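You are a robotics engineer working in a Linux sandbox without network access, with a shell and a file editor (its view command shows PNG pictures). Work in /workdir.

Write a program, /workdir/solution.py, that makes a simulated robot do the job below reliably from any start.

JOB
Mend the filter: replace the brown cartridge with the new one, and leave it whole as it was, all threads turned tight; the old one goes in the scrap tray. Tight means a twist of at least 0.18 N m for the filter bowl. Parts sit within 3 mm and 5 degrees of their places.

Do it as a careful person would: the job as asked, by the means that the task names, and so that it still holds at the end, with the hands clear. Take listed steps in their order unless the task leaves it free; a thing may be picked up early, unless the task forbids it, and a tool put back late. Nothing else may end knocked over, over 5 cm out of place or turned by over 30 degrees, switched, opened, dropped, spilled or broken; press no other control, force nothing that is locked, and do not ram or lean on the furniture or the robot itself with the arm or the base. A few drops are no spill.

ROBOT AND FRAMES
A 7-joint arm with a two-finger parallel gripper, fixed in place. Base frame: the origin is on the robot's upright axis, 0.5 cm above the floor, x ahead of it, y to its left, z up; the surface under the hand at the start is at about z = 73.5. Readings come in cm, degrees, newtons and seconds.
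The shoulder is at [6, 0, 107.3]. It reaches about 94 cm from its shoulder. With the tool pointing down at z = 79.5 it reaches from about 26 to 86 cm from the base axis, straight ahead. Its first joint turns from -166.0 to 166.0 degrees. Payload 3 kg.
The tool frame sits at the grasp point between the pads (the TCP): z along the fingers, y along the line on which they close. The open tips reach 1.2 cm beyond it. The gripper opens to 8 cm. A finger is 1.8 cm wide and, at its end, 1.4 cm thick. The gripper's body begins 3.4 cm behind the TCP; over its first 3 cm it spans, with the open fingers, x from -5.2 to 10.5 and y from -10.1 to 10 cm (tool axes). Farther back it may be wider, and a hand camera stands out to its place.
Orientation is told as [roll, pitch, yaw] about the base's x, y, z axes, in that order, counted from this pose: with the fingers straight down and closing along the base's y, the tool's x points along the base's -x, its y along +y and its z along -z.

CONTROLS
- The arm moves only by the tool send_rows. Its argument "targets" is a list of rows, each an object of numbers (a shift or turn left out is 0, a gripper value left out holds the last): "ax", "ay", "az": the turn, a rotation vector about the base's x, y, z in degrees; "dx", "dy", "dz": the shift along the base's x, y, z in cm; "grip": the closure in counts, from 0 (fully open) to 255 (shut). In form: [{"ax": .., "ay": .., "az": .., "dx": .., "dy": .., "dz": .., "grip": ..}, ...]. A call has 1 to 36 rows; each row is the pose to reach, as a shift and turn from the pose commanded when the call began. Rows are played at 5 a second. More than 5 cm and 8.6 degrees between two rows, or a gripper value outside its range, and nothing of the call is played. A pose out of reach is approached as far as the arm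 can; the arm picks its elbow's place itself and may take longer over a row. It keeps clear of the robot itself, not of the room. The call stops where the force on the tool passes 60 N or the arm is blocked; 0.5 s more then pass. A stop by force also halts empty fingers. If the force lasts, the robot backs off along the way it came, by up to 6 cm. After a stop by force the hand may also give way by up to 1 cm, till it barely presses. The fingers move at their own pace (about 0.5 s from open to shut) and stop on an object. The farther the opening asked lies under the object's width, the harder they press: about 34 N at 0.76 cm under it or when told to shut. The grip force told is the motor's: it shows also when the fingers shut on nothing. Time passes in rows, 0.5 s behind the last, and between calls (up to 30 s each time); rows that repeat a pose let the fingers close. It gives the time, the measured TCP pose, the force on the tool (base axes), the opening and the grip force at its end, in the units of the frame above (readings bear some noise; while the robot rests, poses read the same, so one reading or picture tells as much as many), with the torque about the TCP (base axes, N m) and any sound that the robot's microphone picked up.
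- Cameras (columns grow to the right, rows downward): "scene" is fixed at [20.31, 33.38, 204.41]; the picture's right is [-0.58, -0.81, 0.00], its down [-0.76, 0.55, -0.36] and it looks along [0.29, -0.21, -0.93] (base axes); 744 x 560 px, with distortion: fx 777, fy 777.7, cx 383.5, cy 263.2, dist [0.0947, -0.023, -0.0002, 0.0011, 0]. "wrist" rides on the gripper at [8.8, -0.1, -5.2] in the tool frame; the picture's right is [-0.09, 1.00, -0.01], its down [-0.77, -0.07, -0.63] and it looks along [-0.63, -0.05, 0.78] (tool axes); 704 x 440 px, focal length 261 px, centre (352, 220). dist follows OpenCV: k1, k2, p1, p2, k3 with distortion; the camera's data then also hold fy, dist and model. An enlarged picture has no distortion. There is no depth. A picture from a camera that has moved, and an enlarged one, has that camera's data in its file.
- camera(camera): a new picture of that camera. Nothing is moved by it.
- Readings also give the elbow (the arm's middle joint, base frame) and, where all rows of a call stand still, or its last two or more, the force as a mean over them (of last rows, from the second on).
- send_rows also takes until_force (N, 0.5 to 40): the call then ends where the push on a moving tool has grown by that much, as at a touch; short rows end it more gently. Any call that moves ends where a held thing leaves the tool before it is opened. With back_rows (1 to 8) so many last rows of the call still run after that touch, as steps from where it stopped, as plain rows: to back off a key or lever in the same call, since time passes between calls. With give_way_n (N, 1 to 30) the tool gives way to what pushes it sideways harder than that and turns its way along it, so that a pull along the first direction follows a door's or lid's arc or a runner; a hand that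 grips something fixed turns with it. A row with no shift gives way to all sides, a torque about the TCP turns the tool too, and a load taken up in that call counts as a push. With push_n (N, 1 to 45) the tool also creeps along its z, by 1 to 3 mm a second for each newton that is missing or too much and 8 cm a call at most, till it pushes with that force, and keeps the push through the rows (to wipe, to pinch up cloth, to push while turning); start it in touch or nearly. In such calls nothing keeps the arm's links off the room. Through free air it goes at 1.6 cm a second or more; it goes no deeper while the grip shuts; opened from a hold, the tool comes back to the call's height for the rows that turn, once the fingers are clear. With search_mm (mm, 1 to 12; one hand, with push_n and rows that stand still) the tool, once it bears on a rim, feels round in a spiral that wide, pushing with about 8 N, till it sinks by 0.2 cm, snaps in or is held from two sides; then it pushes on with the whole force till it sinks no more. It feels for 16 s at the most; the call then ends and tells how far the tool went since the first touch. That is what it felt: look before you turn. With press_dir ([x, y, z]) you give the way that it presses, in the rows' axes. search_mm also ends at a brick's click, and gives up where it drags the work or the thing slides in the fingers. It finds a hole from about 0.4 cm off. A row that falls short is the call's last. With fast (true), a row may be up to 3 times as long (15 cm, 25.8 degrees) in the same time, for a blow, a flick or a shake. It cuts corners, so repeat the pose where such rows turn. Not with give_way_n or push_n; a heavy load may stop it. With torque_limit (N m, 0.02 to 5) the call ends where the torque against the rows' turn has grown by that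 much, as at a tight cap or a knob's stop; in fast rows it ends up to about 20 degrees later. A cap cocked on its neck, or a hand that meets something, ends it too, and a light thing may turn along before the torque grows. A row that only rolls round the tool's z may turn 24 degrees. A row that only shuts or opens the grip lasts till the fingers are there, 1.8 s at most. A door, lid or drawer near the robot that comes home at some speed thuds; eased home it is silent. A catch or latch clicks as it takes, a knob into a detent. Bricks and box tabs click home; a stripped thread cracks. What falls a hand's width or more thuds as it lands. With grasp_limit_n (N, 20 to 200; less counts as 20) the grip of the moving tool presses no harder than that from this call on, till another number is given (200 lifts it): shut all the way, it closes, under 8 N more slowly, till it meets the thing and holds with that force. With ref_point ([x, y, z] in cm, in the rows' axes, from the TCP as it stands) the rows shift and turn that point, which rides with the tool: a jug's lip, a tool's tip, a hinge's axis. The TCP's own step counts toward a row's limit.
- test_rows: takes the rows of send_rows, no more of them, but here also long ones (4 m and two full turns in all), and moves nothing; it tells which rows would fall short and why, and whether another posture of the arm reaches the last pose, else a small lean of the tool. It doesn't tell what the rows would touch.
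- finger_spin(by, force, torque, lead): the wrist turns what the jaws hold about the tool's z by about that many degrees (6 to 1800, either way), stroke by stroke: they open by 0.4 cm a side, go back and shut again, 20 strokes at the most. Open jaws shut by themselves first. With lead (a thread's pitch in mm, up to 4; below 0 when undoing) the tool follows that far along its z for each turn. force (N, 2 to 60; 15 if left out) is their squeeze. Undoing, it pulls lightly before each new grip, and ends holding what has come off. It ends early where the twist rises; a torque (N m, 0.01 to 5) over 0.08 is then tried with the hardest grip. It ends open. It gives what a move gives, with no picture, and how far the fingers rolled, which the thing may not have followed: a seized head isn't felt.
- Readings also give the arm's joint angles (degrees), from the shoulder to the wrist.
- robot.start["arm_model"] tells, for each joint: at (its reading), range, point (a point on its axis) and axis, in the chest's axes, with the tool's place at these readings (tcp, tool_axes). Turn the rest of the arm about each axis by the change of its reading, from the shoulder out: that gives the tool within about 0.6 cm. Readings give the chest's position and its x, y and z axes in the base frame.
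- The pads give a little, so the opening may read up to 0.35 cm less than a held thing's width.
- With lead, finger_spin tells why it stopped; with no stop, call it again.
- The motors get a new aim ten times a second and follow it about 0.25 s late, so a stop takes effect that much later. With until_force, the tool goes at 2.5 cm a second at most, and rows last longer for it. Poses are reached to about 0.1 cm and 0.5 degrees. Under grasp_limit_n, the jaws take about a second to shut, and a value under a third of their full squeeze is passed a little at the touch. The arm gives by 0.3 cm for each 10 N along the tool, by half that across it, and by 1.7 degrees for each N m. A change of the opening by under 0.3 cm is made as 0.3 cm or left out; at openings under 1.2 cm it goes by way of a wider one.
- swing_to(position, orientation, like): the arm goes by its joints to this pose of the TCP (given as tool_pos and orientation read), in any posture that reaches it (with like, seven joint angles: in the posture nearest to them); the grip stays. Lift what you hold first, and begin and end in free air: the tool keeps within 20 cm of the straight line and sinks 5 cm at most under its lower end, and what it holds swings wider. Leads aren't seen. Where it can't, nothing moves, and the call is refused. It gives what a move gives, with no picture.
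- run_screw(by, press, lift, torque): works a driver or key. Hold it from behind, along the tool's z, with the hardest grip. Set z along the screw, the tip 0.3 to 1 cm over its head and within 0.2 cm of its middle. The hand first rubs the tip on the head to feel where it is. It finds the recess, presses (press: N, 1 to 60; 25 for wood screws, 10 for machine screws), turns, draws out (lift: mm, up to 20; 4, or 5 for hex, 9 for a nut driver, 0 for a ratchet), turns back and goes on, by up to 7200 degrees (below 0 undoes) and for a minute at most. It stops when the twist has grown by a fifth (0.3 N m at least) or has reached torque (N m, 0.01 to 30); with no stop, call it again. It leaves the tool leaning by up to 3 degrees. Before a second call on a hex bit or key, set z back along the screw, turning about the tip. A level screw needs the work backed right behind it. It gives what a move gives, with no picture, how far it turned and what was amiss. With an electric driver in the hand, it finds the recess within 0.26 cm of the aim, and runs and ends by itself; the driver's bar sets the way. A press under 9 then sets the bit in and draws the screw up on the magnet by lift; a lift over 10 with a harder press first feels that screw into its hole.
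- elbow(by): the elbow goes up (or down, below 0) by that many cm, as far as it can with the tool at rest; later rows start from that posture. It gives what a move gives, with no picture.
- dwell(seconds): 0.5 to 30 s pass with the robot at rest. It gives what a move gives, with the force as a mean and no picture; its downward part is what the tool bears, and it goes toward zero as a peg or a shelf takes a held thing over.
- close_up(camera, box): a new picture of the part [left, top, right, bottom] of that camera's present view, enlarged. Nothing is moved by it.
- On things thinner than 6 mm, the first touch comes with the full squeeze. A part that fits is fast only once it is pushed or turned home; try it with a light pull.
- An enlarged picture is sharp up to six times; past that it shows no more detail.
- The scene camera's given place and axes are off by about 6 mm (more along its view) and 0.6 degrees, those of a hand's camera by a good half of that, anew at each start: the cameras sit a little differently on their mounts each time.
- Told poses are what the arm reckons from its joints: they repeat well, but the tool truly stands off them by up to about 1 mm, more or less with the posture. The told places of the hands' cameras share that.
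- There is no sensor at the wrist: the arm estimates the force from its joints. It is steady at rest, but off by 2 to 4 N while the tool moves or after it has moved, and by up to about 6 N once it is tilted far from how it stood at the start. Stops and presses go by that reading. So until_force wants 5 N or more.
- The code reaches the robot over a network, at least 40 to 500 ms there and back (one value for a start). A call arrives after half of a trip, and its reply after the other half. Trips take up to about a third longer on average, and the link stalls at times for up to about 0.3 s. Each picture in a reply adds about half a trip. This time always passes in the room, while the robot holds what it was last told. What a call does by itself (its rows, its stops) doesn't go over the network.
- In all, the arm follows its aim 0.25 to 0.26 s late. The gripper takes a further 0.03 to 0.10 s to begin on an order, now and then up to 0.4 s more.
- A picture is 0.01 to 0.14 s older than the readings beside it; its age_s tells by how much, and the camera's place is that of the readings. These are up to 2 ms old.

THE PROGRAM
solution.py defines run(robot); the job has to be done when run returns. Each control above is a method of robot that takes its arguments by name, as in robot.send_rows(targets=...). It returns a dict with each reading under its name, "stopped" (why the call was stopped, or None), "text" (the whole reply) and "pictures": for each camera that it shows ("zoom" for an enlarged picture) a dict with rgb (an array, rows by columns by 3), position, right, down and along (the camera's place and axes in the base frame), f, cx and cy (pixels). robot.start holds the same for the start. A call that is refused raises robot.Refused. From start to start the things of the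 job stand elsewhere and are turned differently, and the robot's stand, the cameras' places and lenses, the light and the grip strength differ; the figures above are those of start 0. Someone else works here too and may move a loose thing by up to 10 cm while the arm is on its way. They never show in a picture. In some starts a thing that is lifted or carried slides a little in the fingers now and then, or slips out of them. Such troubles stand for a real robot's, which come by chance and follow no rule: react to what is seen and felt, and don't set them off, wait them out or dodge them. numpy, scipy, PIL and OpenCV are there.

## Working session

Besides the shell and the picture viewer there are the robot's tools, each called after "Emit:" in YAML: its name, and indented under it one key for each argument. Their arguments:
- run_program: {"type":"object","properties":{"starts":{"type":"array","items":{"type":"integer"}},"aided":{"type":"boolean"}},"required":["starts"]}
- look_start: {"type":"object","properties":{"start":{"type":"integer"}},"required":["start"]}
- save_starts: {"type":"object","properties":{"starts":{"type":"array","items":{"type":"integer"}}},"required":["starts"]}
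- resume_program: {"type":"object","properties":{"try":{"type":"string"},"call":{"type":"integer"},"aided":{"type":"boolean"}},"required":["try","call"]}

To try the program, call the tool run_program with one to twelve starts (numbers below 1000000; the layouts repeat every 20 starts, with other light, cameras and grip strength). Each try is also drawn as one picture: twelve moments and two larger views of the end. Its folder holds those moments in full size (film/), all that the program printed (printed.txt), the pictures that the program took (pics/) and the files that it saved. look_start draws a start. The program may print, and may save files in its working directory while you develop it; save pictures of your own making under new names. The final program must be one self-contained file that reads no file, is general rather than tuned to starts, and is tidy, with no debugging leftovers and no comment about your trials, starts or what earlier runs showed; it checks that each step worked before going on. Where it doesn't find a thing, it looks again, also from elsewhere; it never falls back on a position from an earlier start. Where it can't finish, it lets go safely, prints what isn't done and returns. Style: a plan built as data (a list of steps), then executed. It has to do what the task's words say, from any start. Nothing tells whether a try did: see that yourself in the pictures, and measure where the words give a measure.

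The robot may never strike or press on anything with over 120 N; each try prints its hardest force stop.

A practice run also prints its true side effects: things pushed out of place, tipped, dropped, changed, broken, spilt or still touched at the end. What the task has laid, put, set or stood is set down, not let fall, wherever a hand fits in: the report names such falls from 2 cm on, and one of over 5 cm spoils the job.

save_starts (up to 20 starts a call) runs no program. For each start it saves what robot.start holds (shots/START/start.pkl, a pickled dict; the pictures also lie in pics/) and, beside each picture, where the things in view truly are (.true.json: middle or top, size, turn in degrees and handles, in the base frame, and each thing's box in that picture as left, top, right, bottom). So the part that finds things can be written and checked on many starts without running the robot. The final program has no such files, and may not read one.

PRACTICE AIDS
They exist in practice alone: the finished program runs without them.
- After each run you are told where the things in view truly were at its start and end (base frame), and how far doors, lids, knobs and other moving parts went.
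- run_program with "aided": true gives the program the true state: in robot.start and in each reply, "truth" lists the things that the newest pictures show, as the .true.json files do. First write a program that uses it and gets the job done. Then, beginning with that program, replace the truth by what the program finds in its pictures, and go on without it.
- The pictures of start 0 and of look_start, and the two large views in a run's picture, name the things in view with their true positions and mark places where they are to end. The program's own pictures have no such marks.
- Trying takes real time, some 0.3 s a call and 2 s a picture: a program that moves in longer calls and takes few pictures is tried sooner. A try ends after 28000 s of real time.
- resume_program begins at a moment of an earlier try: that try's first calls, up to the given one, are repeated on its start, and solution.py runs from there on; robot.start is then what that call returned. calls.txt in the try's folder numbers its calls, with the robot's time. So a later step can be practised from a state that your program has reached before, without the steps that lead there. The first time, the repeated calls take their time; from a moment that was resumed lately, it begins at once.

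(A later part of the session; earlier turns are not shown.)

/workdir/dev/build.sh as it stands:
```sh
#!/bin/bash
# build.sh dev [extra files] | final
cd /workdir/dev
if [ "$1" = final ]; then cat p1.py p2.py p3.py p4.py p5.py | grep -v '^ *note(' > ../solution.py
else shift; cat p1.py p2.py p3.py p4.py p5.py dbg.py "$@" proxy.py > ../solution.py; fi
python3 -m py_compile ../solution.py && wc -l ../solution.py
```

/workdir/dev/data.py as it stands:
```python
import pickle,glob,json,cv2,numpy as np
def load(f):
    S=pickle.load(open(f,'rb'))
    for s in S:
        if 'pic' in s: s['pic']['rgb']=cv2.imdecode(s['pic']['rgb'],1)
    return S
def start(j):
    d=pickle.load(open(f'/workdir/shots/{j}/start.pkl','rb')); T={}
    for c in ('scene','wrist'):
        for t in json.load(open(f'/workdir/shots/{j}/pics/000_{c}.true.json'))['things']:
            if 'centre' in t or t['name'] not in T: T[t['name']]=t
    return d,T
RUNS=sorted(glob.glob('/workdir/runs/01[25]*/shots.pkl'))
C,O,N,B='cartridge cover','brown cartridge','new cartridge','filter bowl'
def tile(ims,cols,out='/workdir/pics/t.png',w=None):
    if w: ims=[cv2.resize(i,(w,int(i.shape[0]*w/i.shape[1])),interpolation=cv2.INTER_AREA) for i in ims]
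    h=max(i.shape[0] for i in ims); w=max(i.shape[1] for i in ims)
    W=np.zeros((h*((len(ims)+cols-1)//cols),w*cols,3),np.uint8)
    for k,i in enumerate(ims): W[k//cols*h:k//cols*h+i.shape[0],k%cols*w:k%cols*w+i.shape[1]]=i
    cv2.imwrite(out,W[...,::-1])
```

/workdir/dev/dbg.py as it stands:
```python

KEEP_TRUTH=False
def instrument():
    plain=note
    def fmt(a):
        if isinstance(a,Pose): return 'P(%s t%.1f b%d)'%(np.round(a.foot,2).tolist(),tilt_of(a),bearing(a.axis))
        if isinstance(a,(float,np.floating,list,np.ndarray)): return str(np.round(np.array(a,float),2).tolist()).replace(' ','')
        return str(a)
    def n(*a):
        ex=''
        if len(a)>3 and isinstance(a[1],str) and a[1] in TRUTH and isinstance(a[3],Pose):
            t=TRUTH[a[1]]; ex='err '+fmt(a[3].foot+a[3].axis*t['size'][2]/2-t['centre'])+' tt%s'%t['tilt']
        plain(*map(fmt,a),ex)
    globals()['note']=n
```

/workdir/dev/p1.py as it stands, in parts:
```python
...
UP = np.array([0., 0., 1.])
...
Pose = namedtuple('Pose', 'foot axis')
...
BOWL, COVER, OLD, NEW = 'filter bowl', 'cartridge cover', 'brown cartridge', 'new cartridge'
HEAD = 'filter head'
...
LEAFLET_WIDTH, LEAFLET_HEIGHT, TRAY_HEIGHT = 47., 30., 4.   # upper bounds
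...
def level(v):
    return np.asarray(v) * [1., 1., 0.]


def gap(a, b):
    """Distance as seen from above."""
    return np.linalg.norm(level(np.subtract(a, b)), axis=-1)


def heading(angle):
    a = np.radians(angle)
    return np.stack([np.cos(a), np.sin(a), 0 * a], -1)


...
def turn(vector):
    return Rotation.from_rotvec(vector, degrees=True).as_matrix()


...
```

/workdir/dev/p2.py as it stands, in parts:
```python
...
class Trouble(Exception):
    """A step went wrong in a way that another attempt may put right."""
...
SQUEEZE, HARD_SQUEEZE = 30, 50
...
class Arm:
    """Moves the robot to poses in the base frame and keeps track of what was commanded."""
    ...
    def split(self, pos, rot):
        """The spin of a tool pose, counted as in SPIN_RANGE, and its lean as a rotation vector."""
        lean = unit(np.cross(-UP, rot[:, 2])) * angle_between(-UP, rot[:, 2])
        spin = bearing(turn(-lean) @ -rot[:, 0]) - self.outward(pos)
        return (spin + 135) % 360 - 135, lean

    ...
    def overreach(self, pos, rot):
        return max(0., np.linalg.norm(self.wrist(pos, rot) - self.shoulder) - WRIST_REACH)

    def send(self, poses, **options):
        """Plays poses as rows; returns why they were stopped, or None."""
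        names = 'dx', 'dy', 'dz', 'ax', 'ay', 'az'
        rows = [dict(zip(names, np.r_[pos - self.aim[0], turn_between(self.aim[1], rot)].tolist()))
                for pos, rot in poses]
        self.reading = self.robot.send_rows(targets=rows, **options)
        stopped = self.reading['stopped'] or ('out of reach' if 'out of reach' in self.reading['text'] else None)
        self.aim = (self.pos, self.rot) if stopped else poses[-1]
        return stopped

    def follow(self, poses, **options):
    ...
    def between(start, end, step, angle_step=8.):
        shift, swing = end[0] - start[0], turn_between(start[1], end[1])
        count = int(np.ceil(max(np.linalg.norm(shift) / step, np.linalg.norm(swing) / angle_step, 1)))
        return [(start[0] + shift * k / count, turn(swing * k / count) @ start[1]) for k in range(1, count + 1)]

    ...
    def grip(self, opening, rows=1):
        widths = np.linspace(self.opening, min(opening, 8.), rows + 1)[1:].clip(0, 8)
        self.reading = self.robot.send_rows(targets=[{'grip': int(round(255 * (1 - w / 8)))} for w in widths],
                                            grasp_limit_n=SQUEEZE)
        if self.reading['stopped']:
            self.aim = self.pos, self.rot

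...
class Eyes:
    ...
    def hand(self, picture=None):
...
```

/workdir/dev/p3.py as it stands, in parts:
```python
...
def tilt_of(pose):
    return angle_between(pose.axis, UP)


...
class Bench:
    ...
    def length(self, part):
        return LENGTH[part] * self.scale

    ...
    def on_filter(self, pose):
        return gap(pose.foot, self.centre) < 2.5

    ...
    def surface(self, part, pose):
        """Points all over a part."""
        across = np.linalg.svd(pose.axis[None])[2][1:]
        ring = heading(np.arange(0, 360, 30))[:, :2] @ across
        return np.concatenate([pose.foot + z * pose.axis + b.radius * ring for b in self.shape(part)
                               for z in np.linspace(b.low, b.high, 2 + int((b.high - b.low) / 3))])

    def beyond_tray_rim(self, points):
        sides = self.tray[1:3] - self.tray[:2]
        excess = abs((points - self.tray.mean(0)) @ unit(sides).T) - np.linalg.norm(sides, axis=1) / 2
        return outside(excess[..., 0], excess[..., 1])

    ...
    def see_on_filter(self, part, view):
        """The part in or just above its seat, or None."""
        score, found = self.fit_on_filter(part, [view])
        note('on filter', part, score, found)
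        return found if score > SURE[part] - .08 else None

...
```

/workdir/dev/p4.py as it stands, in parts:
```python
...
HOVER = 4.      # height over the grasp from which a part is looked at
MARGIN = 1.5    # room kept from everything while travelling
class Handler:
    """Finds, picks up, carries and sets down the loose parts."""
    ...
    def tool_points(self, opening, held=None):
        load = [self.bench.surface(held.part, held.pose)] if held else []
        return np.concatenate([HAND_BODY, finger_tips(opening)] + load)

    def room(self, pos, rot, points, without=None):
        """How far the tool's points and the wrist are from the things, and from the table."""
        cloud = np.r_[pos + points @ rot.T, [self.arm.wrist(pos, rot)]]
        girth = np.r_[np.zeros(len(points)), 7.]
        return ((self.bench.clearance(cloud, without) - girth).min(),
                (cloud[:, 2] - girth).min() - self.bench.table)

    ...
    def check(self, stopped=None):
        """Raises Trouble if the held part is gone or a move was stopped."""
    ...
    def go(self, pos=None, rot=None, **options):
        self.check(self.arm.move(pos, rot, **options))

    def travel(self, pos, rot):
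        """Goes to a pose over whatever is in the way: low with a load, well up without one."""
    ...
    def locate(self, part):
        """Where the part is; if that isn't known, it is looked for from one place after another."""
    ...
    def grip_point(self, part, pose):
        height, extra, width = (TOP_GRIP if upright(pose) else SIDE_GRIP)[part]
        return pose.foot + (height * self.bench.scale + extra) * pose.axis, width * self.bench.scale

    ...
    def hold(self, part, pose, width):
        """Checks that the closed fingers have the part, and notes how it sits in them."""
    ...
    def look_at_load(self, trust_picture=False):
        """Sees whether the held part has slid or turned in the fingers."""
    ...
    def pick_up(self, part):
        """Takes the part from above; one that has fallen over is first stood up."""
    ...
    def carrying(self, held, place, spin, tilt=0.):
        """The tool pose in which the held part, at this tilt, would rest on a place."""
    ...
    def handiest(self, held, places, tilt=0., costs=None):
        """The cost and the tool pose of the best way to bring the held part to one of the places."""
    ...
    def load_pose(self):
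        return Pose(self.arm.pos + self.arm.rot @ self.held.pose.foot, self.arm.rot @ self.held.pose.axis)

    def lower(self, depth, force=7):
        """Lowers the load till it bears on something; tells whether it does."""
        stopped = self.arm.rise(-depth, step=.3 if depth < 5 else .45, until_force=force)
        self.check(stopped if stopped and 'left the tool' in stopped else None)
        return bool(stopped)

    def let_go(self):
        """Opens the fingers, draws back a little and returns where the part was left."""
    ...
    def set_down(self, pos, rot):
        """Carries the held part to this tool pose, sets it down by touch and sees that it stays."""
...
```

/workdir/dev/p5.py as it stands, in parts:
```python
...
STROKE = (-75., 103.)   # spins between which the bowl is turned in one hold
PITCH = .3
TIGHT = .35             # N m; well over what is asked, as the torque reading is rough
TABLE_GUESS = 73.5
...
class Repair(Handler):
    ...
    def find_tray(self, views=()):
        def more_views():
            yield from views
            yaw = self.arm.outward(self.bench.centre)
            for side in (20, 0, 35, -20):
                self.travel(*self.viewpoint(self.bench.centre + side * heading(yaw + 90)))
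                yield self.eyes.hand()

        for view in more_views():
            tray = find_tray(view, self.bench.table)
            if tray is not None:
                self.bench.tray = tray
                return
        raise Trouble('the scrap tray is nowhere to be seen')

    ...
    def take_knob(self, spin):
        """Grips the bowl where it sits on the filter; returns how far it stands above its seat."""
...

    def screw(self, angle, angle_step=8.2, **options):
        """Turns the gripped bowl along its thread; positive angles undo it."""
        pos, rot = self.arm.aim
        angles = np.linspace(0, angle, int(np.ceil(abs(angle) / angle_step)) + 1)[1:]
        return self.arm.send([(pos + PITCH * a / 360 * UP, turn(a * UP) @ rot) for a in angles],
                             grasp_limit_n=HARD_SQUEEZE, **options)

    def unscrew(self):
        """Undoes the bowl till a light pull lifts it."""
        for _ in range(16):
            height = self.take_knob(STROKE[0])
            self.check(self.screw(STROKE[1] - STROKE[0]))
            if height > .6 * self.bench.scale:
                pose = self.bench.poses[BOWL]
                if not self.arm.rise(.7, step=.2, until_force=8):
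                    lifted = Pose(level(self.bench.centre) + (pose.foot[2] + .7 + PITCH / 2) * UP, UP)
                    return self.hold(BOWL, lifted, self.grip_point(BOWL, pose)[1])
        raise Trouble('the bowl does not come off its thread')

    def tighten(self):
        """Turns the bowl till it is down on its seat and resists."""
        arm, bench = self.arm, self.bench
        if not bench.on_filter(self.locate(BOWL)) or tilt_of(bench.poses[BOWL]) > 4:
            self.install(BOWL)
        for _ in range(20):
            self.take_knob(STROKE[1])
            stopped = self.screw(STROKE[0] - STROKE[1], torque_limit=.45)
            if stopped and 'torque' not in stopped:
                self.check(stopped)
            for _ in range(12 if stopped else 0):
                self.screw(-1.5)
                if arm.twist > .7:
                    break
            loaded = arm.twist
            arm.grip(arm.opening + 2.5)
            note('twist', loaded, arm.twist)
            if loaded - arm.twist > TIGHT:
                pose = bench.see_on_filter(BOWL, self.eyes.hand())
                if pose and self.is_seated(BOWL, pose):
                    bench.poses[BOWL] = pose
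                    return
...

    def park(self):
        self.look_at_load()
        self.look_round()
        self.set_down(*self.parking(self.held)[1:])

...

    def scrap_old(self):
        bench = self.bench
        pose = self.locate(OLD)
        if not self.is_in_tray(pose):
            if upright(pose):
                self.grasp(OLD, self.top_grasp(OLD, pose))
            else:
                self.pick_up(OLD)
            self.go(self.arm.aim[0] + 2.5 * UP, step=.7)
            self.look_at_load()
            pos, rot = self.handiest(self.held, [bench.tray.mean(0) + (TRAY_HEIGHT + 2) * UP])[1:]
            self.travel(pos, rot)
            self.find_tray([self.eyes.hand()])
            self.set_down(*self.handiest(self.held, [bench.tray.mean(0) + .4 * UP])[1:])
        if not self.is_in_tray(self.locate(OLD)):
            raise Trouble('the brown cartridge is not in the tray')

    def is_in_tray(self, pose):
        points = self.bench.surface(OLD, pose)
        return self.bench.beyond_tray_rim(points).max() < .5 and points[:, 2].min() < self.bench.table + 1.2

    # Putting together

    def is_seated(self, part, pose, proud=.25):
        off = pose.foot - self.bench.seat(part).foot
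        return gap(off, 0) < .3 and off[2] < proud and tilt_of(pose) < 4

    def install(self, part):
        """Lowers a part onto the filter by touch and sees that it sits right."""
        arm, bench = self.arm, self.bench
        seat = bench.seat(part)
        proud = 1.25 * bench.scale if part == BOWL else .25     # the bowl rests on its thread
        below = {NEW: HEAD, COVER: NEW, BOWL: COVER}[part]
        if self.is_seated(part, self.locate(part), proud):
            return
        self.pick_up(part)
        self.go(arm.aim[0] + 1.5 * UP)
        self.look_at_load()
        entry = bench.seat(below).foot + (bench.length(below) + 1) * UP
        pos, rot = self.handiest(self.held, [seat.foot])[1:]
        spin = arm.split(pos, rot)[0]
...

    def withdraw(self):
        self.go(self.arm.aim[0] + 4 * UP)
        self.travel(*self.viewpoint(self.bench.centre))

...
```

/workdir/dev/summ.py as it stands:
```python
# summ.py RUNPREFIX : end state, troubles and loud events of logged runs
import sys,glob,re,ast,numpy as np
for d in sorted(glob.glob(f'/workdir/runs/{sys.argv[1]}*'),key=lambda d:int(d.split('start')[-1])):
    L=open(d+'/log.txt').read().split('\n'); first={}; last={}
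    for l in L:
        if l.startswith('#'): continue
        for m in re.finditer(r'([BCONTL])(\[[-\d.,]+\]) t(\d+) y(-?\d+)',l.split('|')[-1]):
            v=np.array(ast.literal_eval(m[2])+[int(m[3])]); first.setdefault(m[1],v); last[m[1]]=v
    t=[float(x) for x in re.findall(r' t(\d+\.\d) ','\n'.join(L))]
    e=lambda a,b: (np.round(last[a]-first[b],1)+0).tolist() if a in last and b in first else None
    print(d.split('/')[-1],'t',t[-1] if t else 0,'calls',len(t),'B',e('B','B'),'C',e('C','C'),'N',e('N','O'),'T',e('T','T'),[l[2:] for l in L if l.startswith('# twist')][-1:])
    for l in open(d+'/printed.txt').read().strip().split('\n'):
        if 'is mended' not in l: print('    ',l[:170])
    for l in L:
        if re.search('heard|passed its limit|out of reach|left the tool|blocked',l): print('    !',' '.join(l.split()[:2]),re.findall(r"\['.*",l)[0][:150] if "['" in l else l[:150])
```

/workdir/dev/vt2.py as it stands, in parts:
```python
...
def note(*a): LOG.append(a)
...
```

```bash
cd /workdir && python3 dev/summ.py 017; grep -n -B8 -A25 -m1 'make_safe' runs/017_start8/log.txt | cut -c1-230
```

```text
017_start4 t 341.4 calls 230 B [0.0, 0.0, 0.0, 0.0] C [0.1, 0.0, 0.0, 0.0] N [0.0, 0.0, 0.0, 0.0] T [0.0, 0.0, 0.0, 0.0] ['twist 1.15 0.02 ']
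017_start5 t 360.6 calls 237 B [0.0, 0.0, 0.0, 0.0] C [0.0, 0.1, 0.0, 0.0] N [0.0, 0.0, 0.0, 0.0] T [0.0, 0.1, 0.0, 0.0] ['twist 1.32 0.04 ']
017_start6 t 409.2 calls 249 B [0.0, 0.0, 0.0, 0.0] C [-0.2, 0.0, 0.0, 0.0] N [-0.1, 0.0, 0.0, 0.0] T [0.1, 0.0, 0.0, 0.0] ['twist 0.37 -0.01 ']
017_start7 t 394.5 calls 240 B [0.0, 0.0, 0.0, 0.0] C [0.0, 0.0, 0.0, 0.0] N [0.0, 0.0, 0.0, 0.0] T [0.0, 0.0, 0.0, 0.0] ['twist 0.84 0.0 ']
017_start8 t 404.4 calls 221 B [0.0, 0.0, 0.0, 0.0] C [0.1, 0.1, 0.0, 0.0] N [0.0, 0.0, 0.0, 0.0] T [0.0, 0.0, 0.0, 0.0] ['twist 0.75 -0.14 ']
     Trying to put the cover back on: the cartridge cover is not where it was.
017_start9 t 379.1 calls 237 B [0.0, 0.0, 0.0, 0.0] C [0.0, -0.1, 0.0, 0.0] N [0.0, -0.1, 0.0, 0.0] T [0.0, 0.0, 0.0, 0.0] ['twist 0.86 -0.04 ']
017_start10 t 393.2 calls 254 B [0.0, 0.0, 0.0, 0.0] C [0.1, 0.0, 0.0, 0.0] N [0.1, 0.0, 0.0, 0.0] T [0.0, 0.0, 0.0, 0.0] ['twist 0.85 0.12 ']
017_start11 t 420.2 calls 228 B [0.0, 0.0, 0.0, 0.0] C [0.0, 0.0, 0.0, 0.0] N [0.0, 0.0, 0.0, 0.0] T [0.0, 0.0, 0.0, 0.0] ['twist 1.08 0.17 ']
017_start12 t 374.3 calls 225 B [0.0, 0.0, 0.0, 0.0] C [-0.1, 0.0, 0.0, 0.0] N [0.0, 0.0, 0.0, 0.0] T [0.0, 0.0, 0.0, 0.0] ['twist 0.83 -0.14 ']
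017_start13 t 343.3 calls 220 B [0.0, 0.0, 0.0, 0.0] C [0.0, 0.0, 0.0, 0.0] N [0.0, 0.0, 0.0, 0.0] T [0.0, 0.0, 0.0, 0.0] ['twist 0.88 0.04 ']
017_start14 t 376.1 calls 237 B [0.0, 0.0, 0.0, 0.0] C [-0.1, -0.1, 0.0, 0.0] N [-0.1, -0.1, 0.0, 0.0] T [0.0, 0.0, 0.0, 0.0] ['twist 1.06 -0.05 ']
     Trying to take the cover off and stand it aside: the cartridge cover slipped out of the fingers.
    ! 101 park/set_down/travel ['stopped in row 14: the held thing left the tool; the commanded pose is now the m'] | C[74.6,8.2,74.2] t0 y-68
017_start15 t 340.8 calls 231 B [0.0, 0.0, 0.0, 0.0] C [-0.1, 0.0, 0.0, 0.0] N [-0.1, 0.0, 0.0, 0.0] T [0.0, 0.0, 0.0, 0.0] ['twist 0.89 -0.03 ']
171-136 _run_code/install/let_go  n=1 t239.9 [66.46,39.33,85.47] [-0.1,0.1,33.1] F[-1.3,-0.6,1.4] Tz-0.13 w7.54 g0.0 j7:3.4 | 
172-137 _run_module_as_main/_run_code/install  n=2 t241.2 [66.46,39.35,87.99] [-0.1,0.1,33.1] F[-0.2,-1.2,0.5] Tz-0.21 w7.54 g0.2 j7:3.3 | 
173-138 _run_code/install/hand camera camer=wrist | 
174-# on filter new cartridge 0.7 P([66.52, 39.36, 77.93] t0.0 b0) err [-0.08,-0.04,0.23] tt0
175-139 pick_up/grasp/grip  grasp=30 n=1 t243.7 [66.45,39.36,87.98] [-0.1,0.1,33.1] F[-0.2,-1.2,0.6] Tz-0.2 w4.88 g0.1 j7:3.3 | 
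176-140 pick_up/grasp/travel  n=13 t247.1 [49.1,34.33,80.4] [-0.1,-0.2,38.4] F[-1.6,-0.5,1.3] Tz-0.06 w4.88 g0.0 j7:6.5 | 
177-141 pick_up/grasp/hand camera camer=wrist | C[51.1,40.0,74.9] t0 y-41
178-# near cartridge cover 0.02 P([48.07, 36.57, 73.72] t0.0 b0) err [-3.03,-3.43,0.12] tt0
179:142 _run_code/make_safe/grip  grasp=30 n=1 t249.0 [49.08,34.3,80.4] [0.0,-0.2,38.3] F[-1.7,-0.1,1.6] Tz-0.01 w6.48 g0.0 j7:6.6 | 
180-143 _run_code/make_safe/rise  until=15 n=2 t251.5 [49.08,34.3,84.37] [0.0,-0.2,38.3] F[0.4,-0.2,-1.1] Tz-0.15 w6.48 g0.1 j7:5.3 | 
181-144 install/locate/travel  n=15 t255.4 [34.85,27.41,103.85] [0.2,-0.2,43.4] F[0.7,-1.0,1.6] Tz0.0 w6.48 g0.1 j7:-5.4 | 
182-145 install/locate/hand camera camer=wrist | 
183-146 install/locate/travel  n=5 t257.9 [38.41,21.26,103.88] [0.1,0.3,33.1] F[0.7,0.1,1.2] Tz-0.03 w6.48 g0.2 j7:-3.8 | 
184-147 install/locate/hand camera camer=wrist | 
185-# anywhere cartridge cover [0.0,0.74] P([51.26, 40.15, 73.65] t0.0 b0) err [0.16,0.15,0.05] tt0
186-148 pick_up/grasp/grip  grasp=30 n=1 t260.0 [38.41,21.28,103.87] [0.1,0.3,33.1] F[0.5,0.2,1.4] Tz-0.04 w5.08 g0.0 j7:-3.8 | 
187-149 pick_up/grasp/travel  n=21 t265.1 [51.33,40.12,80.3] [0.3,-0.2,51.3] F[0.1,-2.6,1.3] Tz-0.01 w4.79 g0.0 j7:-2.6 | 
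188-150 pick_up/grasp/hand camera camer=wrist | 
189-# near cartridge cover 0.73 P([51.08, 39.89, 73.75] t0.0 b0) err [-0.02,-0.11,0.15] tt0
190-151 install/pick_up/grasp  n=1 t266.8 [51.1,39.96,80.47] [0.3,-0.2,51.3] F[1.1,-0.9,-0.5] Tz-0.07 w4.79 g0.0 j7:-2.6 | 
191-152 install/pick_up/grasp  until=8 n=4 t269.3 [51.1,39.92,76.46] [0.3,-0.2,51.3] F[0.4,-0.1,1.7] Tz0.21 w4.79 g0.2 j7:-1.7 | 
192-153 pick_up/grasp/hand camera camer=wrist | 
193-# near cartridge cover 0.68 P([51.1, 39.88, 73.73] t0.0 b0) err [0.0,-0.12,0.13] tt0
194-154 pick_up/grasp/grip  grasp=30 n=1 t271.9 [51.08,39.91,76.45] [0.3,-0.2,51.3] F[0.6,-0.2,1.8] Tz0.19 w1.33 g29.0 j7:-1.7 | 
195-155 _run_module_as_main/_run_code/install  n=1 t273.0 [51.1,39.87,77.96] [0.2,0.0,51.3] F[-0.7,-1.4,-0.4] Tz-0.13 w1.33 g29.2 j7:-2.0 | C[51.1,39.9,76.4] t0 y-41
196-156 install/look_at_load/hand camera camer=wrist | C[51.1,40.0,76.4] t0 y-41
197-# load cartridge cover 0.59 P([51.07, 39.9, 75.18] t3.9 b45) err [0.03,-0.03,0.08] tt0
198-157 _run_code/install/travel  n=13 t277.2 [66.56,39.4,89.32] [0.0,0.1,33.0] F[0.2,0.1,0.5] Tz0.01 w1.33 g29.1 j7:3.2 | C[66.6,39.5,87.8] t0 y-59
199-158 install/look_at_load/hand camera camer=wrist | 
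200-# load cartridge cover 0.51 P([66.65, 39.46, 86.53] t0.3 b33) err [0.05,-0.04,0.03] tt0
201-159 _run_module_as_main/_run_code/install  n=1 t279.0 [66.54,39.42,89.43] [0.0,0.0,33.1] F[0.1,0.5,0.6] Tz-0.06 w1.33 g28.7 j7:3.2 | C[66.6,39.5,87.9] t0 y-59
202-160 install/lower/rise  until=7 n=8 t281.7 [66.56,39.46,87.53] [0.1,0.0,33.1] F[-0.1,-0.7,1.9] Tz0.04 w1.33 g28.6 j7:3.3 ['stopped in row 8: the force on the tool changed by as much as was asked; the com'] | C[66.6,39.5,86.0] 
203-161 install/lower/rise  until=12 n=2 t283.0 [66.55,39.46,87.53] [0.0,-0.2,33.1] F[-1.9,-0.6,9.6] Tz0.0 w1.33 g29.3 j7:3.3 | 
204-162 install/let_go/grip  grasp=30 n=2 t285.1 [66.54,39.45,87.53] [0.0,-0.2,33.1] F[-0.3,-0.4,1.4] Tz-0.01 w2.13 g0.0 j7:3.3 | N[66.5,39.4,81.6] t0 y-57
```

View /workdir/runs/017_start14/film.png

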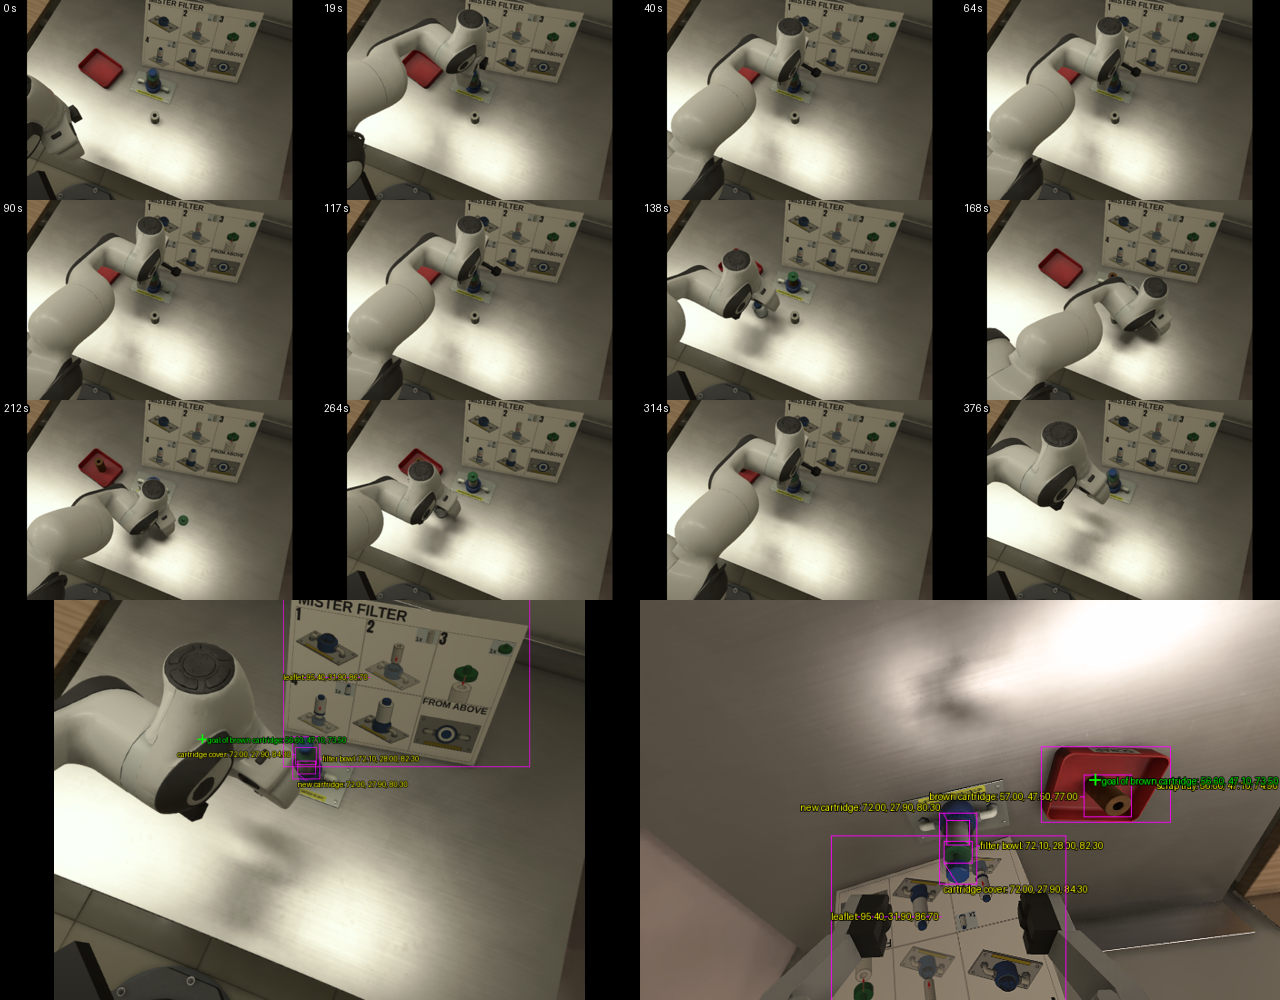

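```bash
cd /workdir && grep -E 'tighten|twist' runs/017_start6/log.txt | grep -v camera | tail -32 | sed -E 's/_run_module_as_main\/|_run_code\///' | cut -c1-250; for k in 4 5 7 8 9 10 11 12 13 14 15; do echo -n "$k: "; grep -E 'tighten/screw' runs/017_start$k/log.txt | tail -9 | grep -oE 'Tz[-0-9.]+|g[0-9.]+ j|y-?[0-9]+$' | tr '\n' ' '; echo; done
```

```text
218 tighten/take_knob  n=8 t357.1 [75.7,27.33,88.62] [-0.3,0.4,124.6] F[-2.3,1.3,0.6] Tz0.08 w5.61 g0.1 j7:-101.3 | 
220 tighten/take_knob  until=10 n=1 t358.5 [75.63,27.38,88.37] [-0.3,0.4,124.4] F[2.3,2.5,0.2] Tz0.18 w5.61 g0.0 j7:-101.2 | 
221 tighten/take_knob/grip  grasp=30 n=1 t360.2 [75.67,27.42,88.39] [-0.3,0.4,124.5] F[1.7,1.7,2.6] Tz0.17 w3.09 g32.0 j7:-101.2 | 
222 tighten/screw  grasp=50 torqu=0.45 n=22 t365.3 [75.79,27.23,88.22] [-0.3,0.1,-53.8] F[5.4,0.6,1.8] Tz0.08 w3.09 g31.7 j7:63.9 | B[75.7,27.3,83.0] t0 y136
223 tighten/grip  grasp=30 n=1 t366.9 [75.79,27.22,88.21] [-0.3,0.2,-54.0] F[-0.1,2.7,-0.5] Tz0.12 w5.58 g0.0 j7:64.0 | B[75.8,27.3,83.0] t0 y136
# twist 0.08 0.12 
224 tighten/take_knob  n=1 t367.9 [75.66,27.45,88.48] [-0.3,0.2,-53.4] F[-1.8,0.9,0.3] Tz0.18 w5.58 g0.0 j7:63.8 | 
225 tighten/take_knob  n=8 t370.2 [75.66,27.39,88.46] [-0.5,0.4,124.9] F[0.5,2.5,-0.2] Tz-0.04 w5.58 g0.0 j7:-101.5 | 
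227 tighten/take_knob  until=10 n=1 t371.7 [75.64,27.38,88.17] [-0.5,0.3,124.3] F[0.7,1.3,0.6] Tz-0.08 w5.58 g0.1 j7:-101.0 | 
228 tighten/take_knob/grip  grasp=30 n=1 t373.4 [75.69,27.4,88.21] [-0.1,0.4,124.3] F[0.8,1.1,0.9] Tz-0.09 w3.06 g32.5 j7:-100.9 | 
229 tighten/screw  grasp=50 torqu=0.45 n=22 t380.5 [75.79,27.24,88.06] [-0.1,-0.1,-53.7] F[4.4,4.4,-0.7] Tz0.06 w3.06 g32.0 j7:63.8 | B[75.7,27.3,82.8] t0 y-41
230 tighten/grip  grasp=30 n=1 t382.6 [75.8,27.24,88.06] [-0.1,-0.1,-53.8] F[-0.5,5.4,-0.8] Tz0.05 w5.58 g0.0 j7:63.9 | B[75.8,27.3,82.8] t0 y-42
# twist 0.06 0.05 
231 tighten/take_knob  n=1 t383.5 [75.65,27.36,88.35] [-0.1,-0.1,-53.7] F[0.2,2.4,-1.9] Tz0.0 w5.58 g0.1 j7:64.1 | 
232 tighten/take_knob  n=8 t385.9 [75.69,27.41,88.32] [-0.1,0.1,124.7] F[-0.7,0.6,0.3] Tz0.0 w5.58 g0.0 j7:-101.2 | 
234 tighten/take_knob  until=10 n=1 t387.3 [75.68,27.38,88.0] [-0.1,0.1,124.4] F[1.7,1.0,-2.5] Tz0.04 w5.58 g0.1 j7:-100.9 | 
235 tighten/take_knob/grip  grasp=30 n=1 t389.0 [75.69,27.39,88.01] [-0.1,0.1,124.3] F[1.3,1.4,-2.2] Tz0.05 w3.06 g32.0 j7:-100.9 | 
236 tighten/screw  grasp=50 torqu=0.45 n=22 t391.7 [75.78,27.36,87.99] [0.0,0.1,77.0] F[-0.3,1.0,-0.2] Tz-0.06 w3.09 g31.9 j7:-57.6 ['stopped in row 7: the torque grew by the amount asked; the commanded pose is now'] | B[75.8,27.3,82.8] t0 y-84
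237 tighten/screw  grasp=50 n=1 t392.7 [75.78,27.36,87.98] [0.0,0.1,76.2] F[0.7,1.1,0.2] Tz0.15 w3.09 g32.0 j7:-56.9 | B[75.8,27.3,82.8] t0 y-85
238 tighten/screw  grasp=50 n=1 t393.6 [75.78,27.36,87.98] [0.0,0.1,74.4] F[1.3,0.0,0.5] Tz0.13 w3.09 g31.9 j7:-55.2 | B[75.8,27.3,82.8] t0 y-87
239 tighten/screw  grasp=50 n=1 t394.6 [75.78,27.36,87.98] [0.0,0.1,74.2] F[1.7,-0.2,0.2] Tz0.69 w3.09 g31.7 j7:-55.0 | 
240 tighten/screw  grasp=50 n=1 t395.6 [75.79,27.4,87.98] [0.0,0.1,72.6] F[1.3,0.7,-1.6] Tz0.63 w3.09 g32.0 j7:-53.5 | 
241 tighten/screw  grasp=50 n=1 t396.5 [75.79,27.39,87.98] [0.1,0.1,70.8] F[-2.0,0.1,-1.2] Tz0.62 w3.09 g32.8 j7:-51.8 | 
242 tighten/screw  grasp=50 n=1 t397.5 [75.8,27.39,87.98] [0.1,0.1,69.4] F[0.0,2.2,0.4] Tz0.65 w3.13 g32.1 j7:-50.5 | 
243 tighten/screw  grasp=50 n=1 t398.5 [75.8,27.39,87.98] [0.1,0.1,67.8] F[-0.3,3.1,-0.1] Tz0.59 w3.13 g31.7 j7:-49.0 | 
244 tighten/screw  grasp=50 n=1 t399.5 [75.79,27.37,87.98] [0.1,0.1,66.1] F[-0.1,1.4,0.4] Tz0.51 w3.13 g31.9 j7:-47.5 | 
245 tighten/screw  grasp=50 n=1 t400.4 [75.8,27.38,87.98] [0.1,0.1,64.6] F[2.6,2.1,-0.6] Tz0.47 w3.13 g32.2 j7:-46.0 | 
246 tighten/screw  grasp=50 n=1 t401.4 [75.8,27.38,87.98] [0.1,0.1,63.2] F[1.7,0.8,0.0] Tz0.48 w3.13 g32.1 j7:-44.7 | 
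247 tighten/screw  grasp=50 n=1 t402.3 [75.81,27.38,87.98] [0.1,0.1,61.7] F[2.0,1.1,-0.5] Tz0.47 w3.13 g31.8 j7:-43.3 | 
248 tighten/screw  grasp=50 n=1 t403.4 [75.81,27.39,87.98] [0.1,0.1,59.8] F[1.9,1.2,-1.4] Tz0.37 w3.13 g31.4 j7:-41.6 | 
249 tighten/grip  grasp=30 n=1 t404.6 [75.78,27.38,87.97] [0.1,0.1,59.3] F[0.6,2.3,-0.2] Tz-0.01 w5.64 g0.1 j7:-41.1 | 
# twist 0.37 -0.01 
4: Tz0.03 g49.0 j y-46 Tz0.09 g49.7 j y136 Tz0.13 g47.3 j y23 Tz0.21 g47.1 j y22 Tz0.2 g47.0 j y20 Tz0.25 g47.8 j y19 Tz0.25 g46.6 j y17 Tz0.65 g46.7 j y16 Tz1.15 g46.2 j 
5: Tz0.13 g43.7 j y149 Tz0.11 g44.4 j y-29 Tz0.18 g43.8 j y153 Tz0.21 g43.6 j y-25 Tz0.32 g45.7 j y-48 Tz0.22 g45.8 j y-50 Tz0.39 g45.8 j y-51 Tz0.52 g46.3 j y-52 Tz1.32 g45.9 j 
7: Tz0.07 g53.1 j y-83 Tz0.07 g53.2 j y98 Tz0.1 g53.3 j y-80 Tz0.04 g53.1 j y101 Tz-0.16 g51.0 j y-12 Tz0.16 g51.7 j y-13 Tz0.19 g52.3 j y-14 Tz0.17 g51.7 j y-16 Tz0.84 g52.1 j 
8: Tz0.0 g38.4 j y-48 Tz0.17 g38.3 j y134 Tz0.1 g38.5 j y-44 Tz0.11 g38.2 j y138 Tz-0.14 g35.2 j y17 Tz0.48 g35.2 j Tz0.75 g35.4 j 
9: Tz0.17 g43.0 j y15 Tz0.35 g42.3 j y14 Tz0.41 g41.1 j Tz0.24 g41.7 j Tz0.33 g41.1 j Tz0.58 g40.2 j Tz0.68 g40.9 j Tz0.68 g41.0 j Tz0.86 g41.3 j 
10: Tz0.1 g49.8 j y83 Tz0.06 g49.8 j y-94 Tz-0.11 g49.0 j y87 Tz-0.07 g49.9 j y-91 Tz-0.05 g50.4 j y91 Tz0.08 g49.1 j y-86 Tz0.17 g51.3 j y-98 Tz0.27 g50.7 j Tz0.85 g51.3 j y-99 
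11: Tz0.1 g40.3 j y142 Tz0.09 g40.0 j y-37 Tz0.09 g39.7 j y145 Tz0.22 g40.6 j y-34 Tz0.01 g40.3 j y148 Tz0.1 g39.8 j y-1 Tz0.44 g39.3 j y-2 Tz1.08 g39.8 j 
12: Tz-0.02 g53.6 j y-25 Tz-0.28 g51.8 j y-91 Tz0.24 g51.9 j Tz0.22 g51.2 j y-93 Tz0.45 g51.3 j y-94 Tz0.42 g50.9 j Tz0.47 g50.1 j Tz0.47 g48.9 j Tz0.83 g49.3 j 
13: Tz-0.04 g49.9 j y-85 Tz-0.03 g50.3 j y97 Tz0.0 g50.3 j y-83 Tz0.0 g50.2 j y99 Tz-0.02 g50.3 j y-79 Tz0.02 g48.9 j y-105 Tz0.2 g48.7 j y-106 Tz0.88 g48.8 j y-107 
14: Tz-0.13 g46.3 j y131 Tz0.04 g45.8 j y-47 Tz0.07 g45.6 j y135 Tz0.07 g46.1 j y-43 Tz0.01 g45.7 j y140 Tz0.26 g46.2 j y-38 Tz-0.07 g46.8 j y-54 Tz0.57 g46.4 j Tz1.06 g46.6 j 
15: Tz-0.01 g30.9 j y137 Tz-0.14 g30.7 j y-42 Tz-0.02 g31.3 j y140 Tz-0.09 g31.0 j y-38 Tz-0.02 g31.3 j y144 Tz-0.07 g30.8 j y5 Tz0.08 g30.7 j y4 Tz0.2 g30.8 j y3 Tz0.89 g30.9 j 
```

```bash
cd /workdir/dev && python3 - <<'E'
from data import *
print(sorted(set(start(j)[1]['scrap tray'].get('size',[0,0,0])[2] for j in range(40) if 'scrap tray' in start(j)[1] and len(start(j)[1]['scrap tray'].get('size',[]))>2)))
s=open('p5.py').read()
a=s.index("    def screw("); b=s.index("    def park(")
s=s[:a]+'''    def screw(self, angle, angle_step=8.2, **options):
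        """Turns the gripped bowl along its thread; positive angles undo it."""
        pos, rot = self.arm.aim
        angles = np.linspace(0, angle, int(np.ceil(abs(angle) / angle_step)) + 1)[1:]
        return self.arm.follow([(pos + PITCH * a / 360 * UP, turn(a * UP) @ rot) for a in angles],
                               grasp_limit_n=HARD_SQUEEZE, **options)

    def unscrew(self):
        """Undoes the bowl till a light pull lifts it."""
        for _ in range(16):
            height = self.take_knob(STROKE[0])
            self.check(self.screw(STROKE[1] - STROKE[0]))
            if height > .6 * self.bench.scale:
                pose = self.bench.poses[BOWL]
                if not self.arm.rise(.7, step=.2, until_force=8):
                    lifted = Pose(level(self.bench.centre) + (pose.foot[2] + .7 + PITCH / 2) * UP, UP)
                    return self.hold(BOWL, lifted, self.grip_point(BOWL, pose)[1])
        raise Trouble('the bowl does not come off its thread')

    def tightening_stroke(self):
        """Turns the bowl on by one hold, slowly near its seat; returns the twist that it bore at the end."""
        arm = self.arm
        height = self.take_knob(STROKE[1])
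        stopped = self.screw(STROKE[0] - STROKE[1], 8.2 if height > .5 else 3., torque_limit=.45)
        if stopped and 'torque' not in stopped:
            self.check(stopped)
        for _ in range(12 if stopped else 0):
            self.screw(-1.5)
            if arm.twist > 2 * TIGHT:
                break
        loaded = arm.twist
        arm.grip(arm.opening + 2.5)
        note('twist', loaded, arm.twist)
        return loaded - arm.twist if stopped else 0.

    def tighten(self):
        """Turns the bowl till it is down on its seat and resists; if it jams above that, it is started anew."""
        bench, jams = self.bench, 0
        self.install(BOWL)
        for _ in range(30):
            if self.tightening_stroke() > TIGHT:
                self.go(self.arm.aim[0] + HOVER * UP)
                pose = bench.see_on_filter(BOWL, self.eyes.hand())
                if pose and self.is_seated(BOWL, pose):
                    bench.poses[BOWL] = pose
                    return
                jams += 1
                if jams % 3 == 0:
                    self.unscrew()
                    self.fit_load()
        raise Trouble('the bowl does not come tight on its seat')

    # Taking apart

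    def is_aside(self, part):
        pose = self.locate(part)
        return gap(self.bench.surface(part, pose), self.bench.centre).min() > 5

    def lift_off(self, part):
        """Lifts the held part straight up till it is clear of this part of the filter."""
        clear = self.bench.seat(part).foot[2] + self.bench.length(part) + 1
        rise = clear - self.load_pose().foot[2] if self.bench.on_filter(self.load_pose()) else 0
        self.check(self.arm.rise(max(rise, 1.5), step=1., until_force=20, grasp_limit_n=SQUEEZE))

    def remove_bowl(self):
        if self.is_aside(BOWL):
            return
        if self.is_seated(BOWL, self.locate(BOWL), THREAD_HEIGHT):
            self.unscrew()
        else:
            self.pick_up(BOWL)
        self.lift_off(COVER)
        self.park()

'''+s[b:]
a=s.index("    def scrap_old("); b=s.index("    def withdraw(")
s=s[:a]+'''    def scrap_old(self):
        bench = self.bench
        if not self.is_in_tray(self.locate(OLD)):
            self.pick_up(OLD)
            self.lift_off(HEAD)
            self.look_at_load()
            self.travel(*self.handiest(self.held, [bench.tray.mean(0) + (TRAY_HEIGHT + MARGIN) * UP])[1:])
            self.find_tray([self.eyes.hand()])
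            self.set_down(*self.handiest(self.held, [bench.tray.mean(0) + .4 * UP])[1:])
        if not self.is_in_tray(self.locate(OLD)):
            raise Trouble('the brown cartridge is not in the tray')

    def is_in_tray(self, pose):
        points = self.bench.surface(OLD, pose)
        return self.bench.beyond_tray_rim(points).max() < .5 and points[:, 2].min() < self.bench.table + 1.2

    # Putting together

    def is_seated(self, part, pose, proud=0.):
        off = pose.foot - self.bench.seat(part).foot
        return gap(off, 0) < .3 and off[2] < proud + .3 and tilt_of(pose) < 4

    def install(self, part):
        if not self.is_seated(part, self.locate(part), THREAD_HEIGHT * (part == BOWL)):
            self.pick_up(part)
            self.fit_load()

    def fit_load(self):
        """Lowers the held part onto the filter by touch and sees that it sits right."""
        arm, bench, part = self.arm, self.bench, self.held.part
        seat, proud = bench.seat(part), THREAD_HEIGHT * (part == BOWL)
        below = {NEW: HEAD, COVER: NEW, BOWL: COVER}[part]
        entry = bench.seat(below).foot + (bench.length(below) + 1) * UP
        self.lift_off(below)
        self.look_at_load()
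        spin = arm.split(*self.handiest(self.held, [seat.foot])[1:])[0]
        self.travel(*self.carrying(self.held, entry, spin))
        for attempt, shift in enumerate((0, 0, .2, -.2)):
            self.look_at_load(trust_picture=attempt > 0)
            pos, rot = self.carrying(self.held, entry + shift * level(arm.rot[:, 0]), spin)
            self.go(pos, rot)
            self.lower(entry[2] - seat.foot[2] + .6)
            if self.load_pose().foot[2] < seat.foot[2] + proud + .5:
                break
            self.go(pos)
        else:
            raise Trouble(f'the {part} does not go onto its seat')
        if part == BOWL:
            self.screw(max(-60., STROKE[0] - 20 - spin), torque_limit=.45)
        else:
            self.lower(.5, force=12)
        self.let_go()
        self.go(arm.aim[0] + 2.5 * UP)
        pose = bench.see_on_filter(part, self.eyes.hand())
        if pose:
            bench.poses[part] = pose
        if not pose or not self.is_seated(part, pose, proud):
            raise Trouble(f'the {part} does not sit right')

'''+s[b:]
s=s.replace('''TIGHT = .35             # N m; well over what is asked, as the torque reading is rough''','''THREAD_HEIGHT = 1.1     # how far above its seat the loose bowl rests
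TIGHT = .3              # N m; well over what is asked, as the torque reading is rough''')
open('p5.py','w').write(s)
s=open('p2.py').read()
s=s.replace('''        self.reading = self.robot.send_rows(targets=rows, **options)
        stopped''','''        try:
            self.reading = self.robot.send_rows(targets=rows, **options)
        except self.robot.Refused as refusal:
            raise Trouble(f'a move was refused: {refusal}') from refusal
        stopped''')
open('p2.py','w').write(s)
E
grep -h 'lower/rise  until=7' -B0 ../runs/017_start{4,5,8}/log.txt | cut -c1-130; grep -h '^# on filter new\|^# on filter cartridge cover' ../runs/01[67]*/log.txt | awk '{print $4,$6,$(NF-1)}' | sort | awk '{printf "%s ", $0; if (NR%4==0) print ""}'
```

```text
[3.3, 3.4, 3.5, 3.6, 3.7, 3.8]
138 install/lower/rise  until=7 n=12 t198.7 [62.86,30.72,84.14] [0.4,0.1,28.1] F[-1.1,1.1,2.0] Tz0.04 w3.92 g30.4 j7:-0.8 ['stoppe
--
158 install/lower/rise  until=7 n=8 t224.2 [62.82,30.73,87.44] [-0.5,0.0,28.5] F[-1.7,0.8,2.3] Tz-0.12 w1.29 g29.7 j7:0.0 ['stoppe
--
178 install/lower/rise  until=7 n=24 t250.5 [62.86,30.76,90.45] [0.2,-0.2,28.6] F[-0.1,0.5,0.3] Tz0.13 w3.39 g28.9 j7:-0.7 ['stopp
--
139 install/lower/rise  until=7 n=12 t207.6 [60.52,36.69,83.42] [0.0,0.0,34.0] F[1.8,1.6,0.6] Tz0.24 w3.89 g28.5 j7:-6.5 ['stopped
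--
159 install/lower/rise  until=7 n=8 t233.2 [60.64,36.77,86.62] [0.0,0.0,34.0] F[1.8,2.7,1.0] Tz0.09 w1.28 g27.9 j7:-5.8 ['stopped 
--
179 install/lower/rise  until=7 n=24 t260.3 [60.64,36.74,89.84] [-0.1,-0.2,33.6] F[1.3,1.9,-0.1] Tz-0.01 w3.31 g25.9 j7:-4.5 ['sto
--
131 install/lower/rise  until=7 n=12 t232.6 [66.44,39.33,84.26] [-0.1,0.1,33.5] F[-0.3,-0.6,2.9] Tz0.1 w4.04 g28.0 j7:3.1 ['stoppe
--
160 install/lower/rise  until=7 n=8 t281.7 [66.56,39.46,87.53] [0.1,0.0,33.1] F[-0.1,-0.7,1.9] Tz0.04 w1.33 g28.6 j7:3.3 ['stopped
--
180 install/lower/rise  until=7 n=25 t314.4 [66.48,39.37,90.44] [0.0,-0.7,33.0] F[0.9,1.2,1.3] Tz0.13 w3.46 g26.3 j7:3.7 ['stopped
cartridge 0.6 [0.08,0.04,-0.01] cartridge 0.63 [0.1,0.01,-0.04] cartridge 0.64 [0.14,0.03,0.09] cartridge 0.65 [0.03,-0.03,0.02] 
cartridge 0.65 [0.17,-0.06,-0.15] cartridge 0.68 [0.08,-0.05,0.02] cartridge 0.69 [-0.03,0.06,0.09] cartridge 0.69 [0.06,-0.01,0.03] 
cartridge 0.7 [0.03,-0.01,0.08] cartridge 0.7 [0.07,0.03,0.04] cartridge 0.7 [0.09,-0.14,-0.04] cartridge 0.71 [0.09,-0.04,0.11] 
cartridge 0.72 [-0.02,-0.08,0.17] cartridge 0.72 [0.06,0.11,-0.1] cartridge 0.73 [-0.03,0.02,-0.03] cartridge 0.73 [0.06,-0.05,-0.01] 
cartridge 0.73 [0.1,-0.03,-0.03] cartridge 0.74 [-0.02,0.05,0.06] cartridge 0.74 [-0.02,0.08,0.06] cartridge 0.74 [-0.04,-0.03,0.14] 
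cartridge 0.74 [0.03,0.03,-0.02] cartridge 0.74 [0.11,-0.03,0.04] cartridge 0.74 [0.12,0.02,-0.07] cartridge 0.75 [0.04,-0.06,0.04] 
cartridge 0.75 [0.08,0.1,0.06] cartridge 0.75 [0.09,0.04,0.12] cartridge 0.76 [0.07,0.01,0.01] cartridge 0.76 [0.14,-0.08,-0.11] 
cartridge 0.77 [0.05,-0.06,-0.04] cartridge 0.77 [0.12,0.06,-0.02] cartridge 0.78 [-0.03,-0.02,0.05] cartridge 0.78 [-0.04,-0.06,-0.03] 
cartridge 0.78 [0.02,0.01,-0.01] cartridge 0.78 [0.06,-0.01,0.04] cartridge 0.79 [-0.06,0.03,0.1] cartridge 0.8 [-0.04,0.05,0.07] 
cartridge 0.8 [0.06,-0.07,-0.09] cartridge 0.8 [0.11,0.03,-0.05] cartridge 0.81 [0.03,0.08,-0.05] cartridge 0.81 [0.07,-0.07,0.0] 
cartridge 0.82 [0.02,0.02,0.09] cartridge 0.82 [0.11,-0.01,0.12] cartridge 0.83 [-0.02,-0.05,0.07] cartridge 0.84 [-0.02,0.03,-0.03] 
cartridge 0.84 [0.04,-0.03,0.05] cartridge 0.85 [0.09,-0.01,0.11] cartridge 0.86 [-0.03,0.01,0.08] cartridge 0.87 [-0.05,0.0,0.08] 
new 0.62 [-0.01,-0.09,0.01] new 0.66 [-0.03,-0.03,0.04] new 0.68 [0.09,-0.11,-0.08] new 0.69 [0.01,-0.06,0.08] 
new 0.7 [-0.08,-0.04,0.23] new 0.71 [-0.04,-0.0,0.0] new 0.71 [0.0,-0.07,0.09] new 0.71 [0.07,0.01,0.07] 
new 0.72 [-0.03,-0.04,0.07] new 0.73 [0.05,-0.08,0.12] new 0.74 [-0.0,-0.03,-0.01] new 0.74 [-0.03,0.03,-0.04] 
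new 0.74 [-0.13,-0.11,0.05] new 0.74 [0.03,-0.04,0.09] new 0.76 [-0.16,0.03,-0.0] new 0.77 [0.02,-0.04,0.08] 
```

```bash
cd /workdir/dev && sed -i 's/off\[2\] < proud + .3 and/off[2] < proud + .35 and/' p5.py && cat > drop.py <<'E'

# forced drops: (part, step name in the stack, share of the way, tilt before letting go)
SCENES=[(OLD,'scrap_old',.5,35),(NEW,'fit_load',.1,40),(COVER,'park',.6,50),(BOWL,'park',.9,35),(COVER,'fit_load',.8,30),(NEW,'fit_load',.6,30)]
PICK=None
def _harness():
    import traceback
    plain=Arm.follow; st={}
    init=Handler.__init__
    def new_init(self,robot):
        init(self,robot); st['h']=self; st['rng']=np.random.default_rng(int(abs(sum(robot.start['tool_pos'])*1000)))
        st['scene']=SCENES[st['rng'].integers(len(SCENES))]; print('SCENE',st['scene'])
    Handler.__init__=new_init
    def follow(self,poses,**o):
        h=st['h']; names=[f.name for f in traceback.extract_stack()]; part,where,share,tilt=st['scene']
        if 'done' not in st and h.held and h.held.part==part and where in names and names[-2]=='travel':
            st['done']=1; k=max(1,int(len(poses)*share)); plain(self,poses[:k])
            p,r=self.aim
            if tilt:
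                opts=[turn(tilt*heading(a))@r for a in st['rng'].uniform(0,360,30)]
                r2=max(opts,key=lambda q:min(2,*h.room(p,q,h.tool_points(self.opening,h.held)))-self.overreach(p,q))
                plain(self,self.between(self.aim,(p,r2),1))
            d=poses[min(k,len(poses)-1)][0]-p
            self.robot.send_rows(targets=[{'grip':0,'dx':float(d[0]),'dy':float(d[1])}]); self.aim=(p+level(d),self.aim[1])
            plain(self,self.between(self.aim,(self.aim[0]+4*UP,r),2)); self.grip(0)
            return 'the held thing left the tool'
        return plain(self,poses,**o)
    Arm.follow=follow
_harness()
E
./build.sh dev drop.py
```

```text
1445 ../solution.py
```

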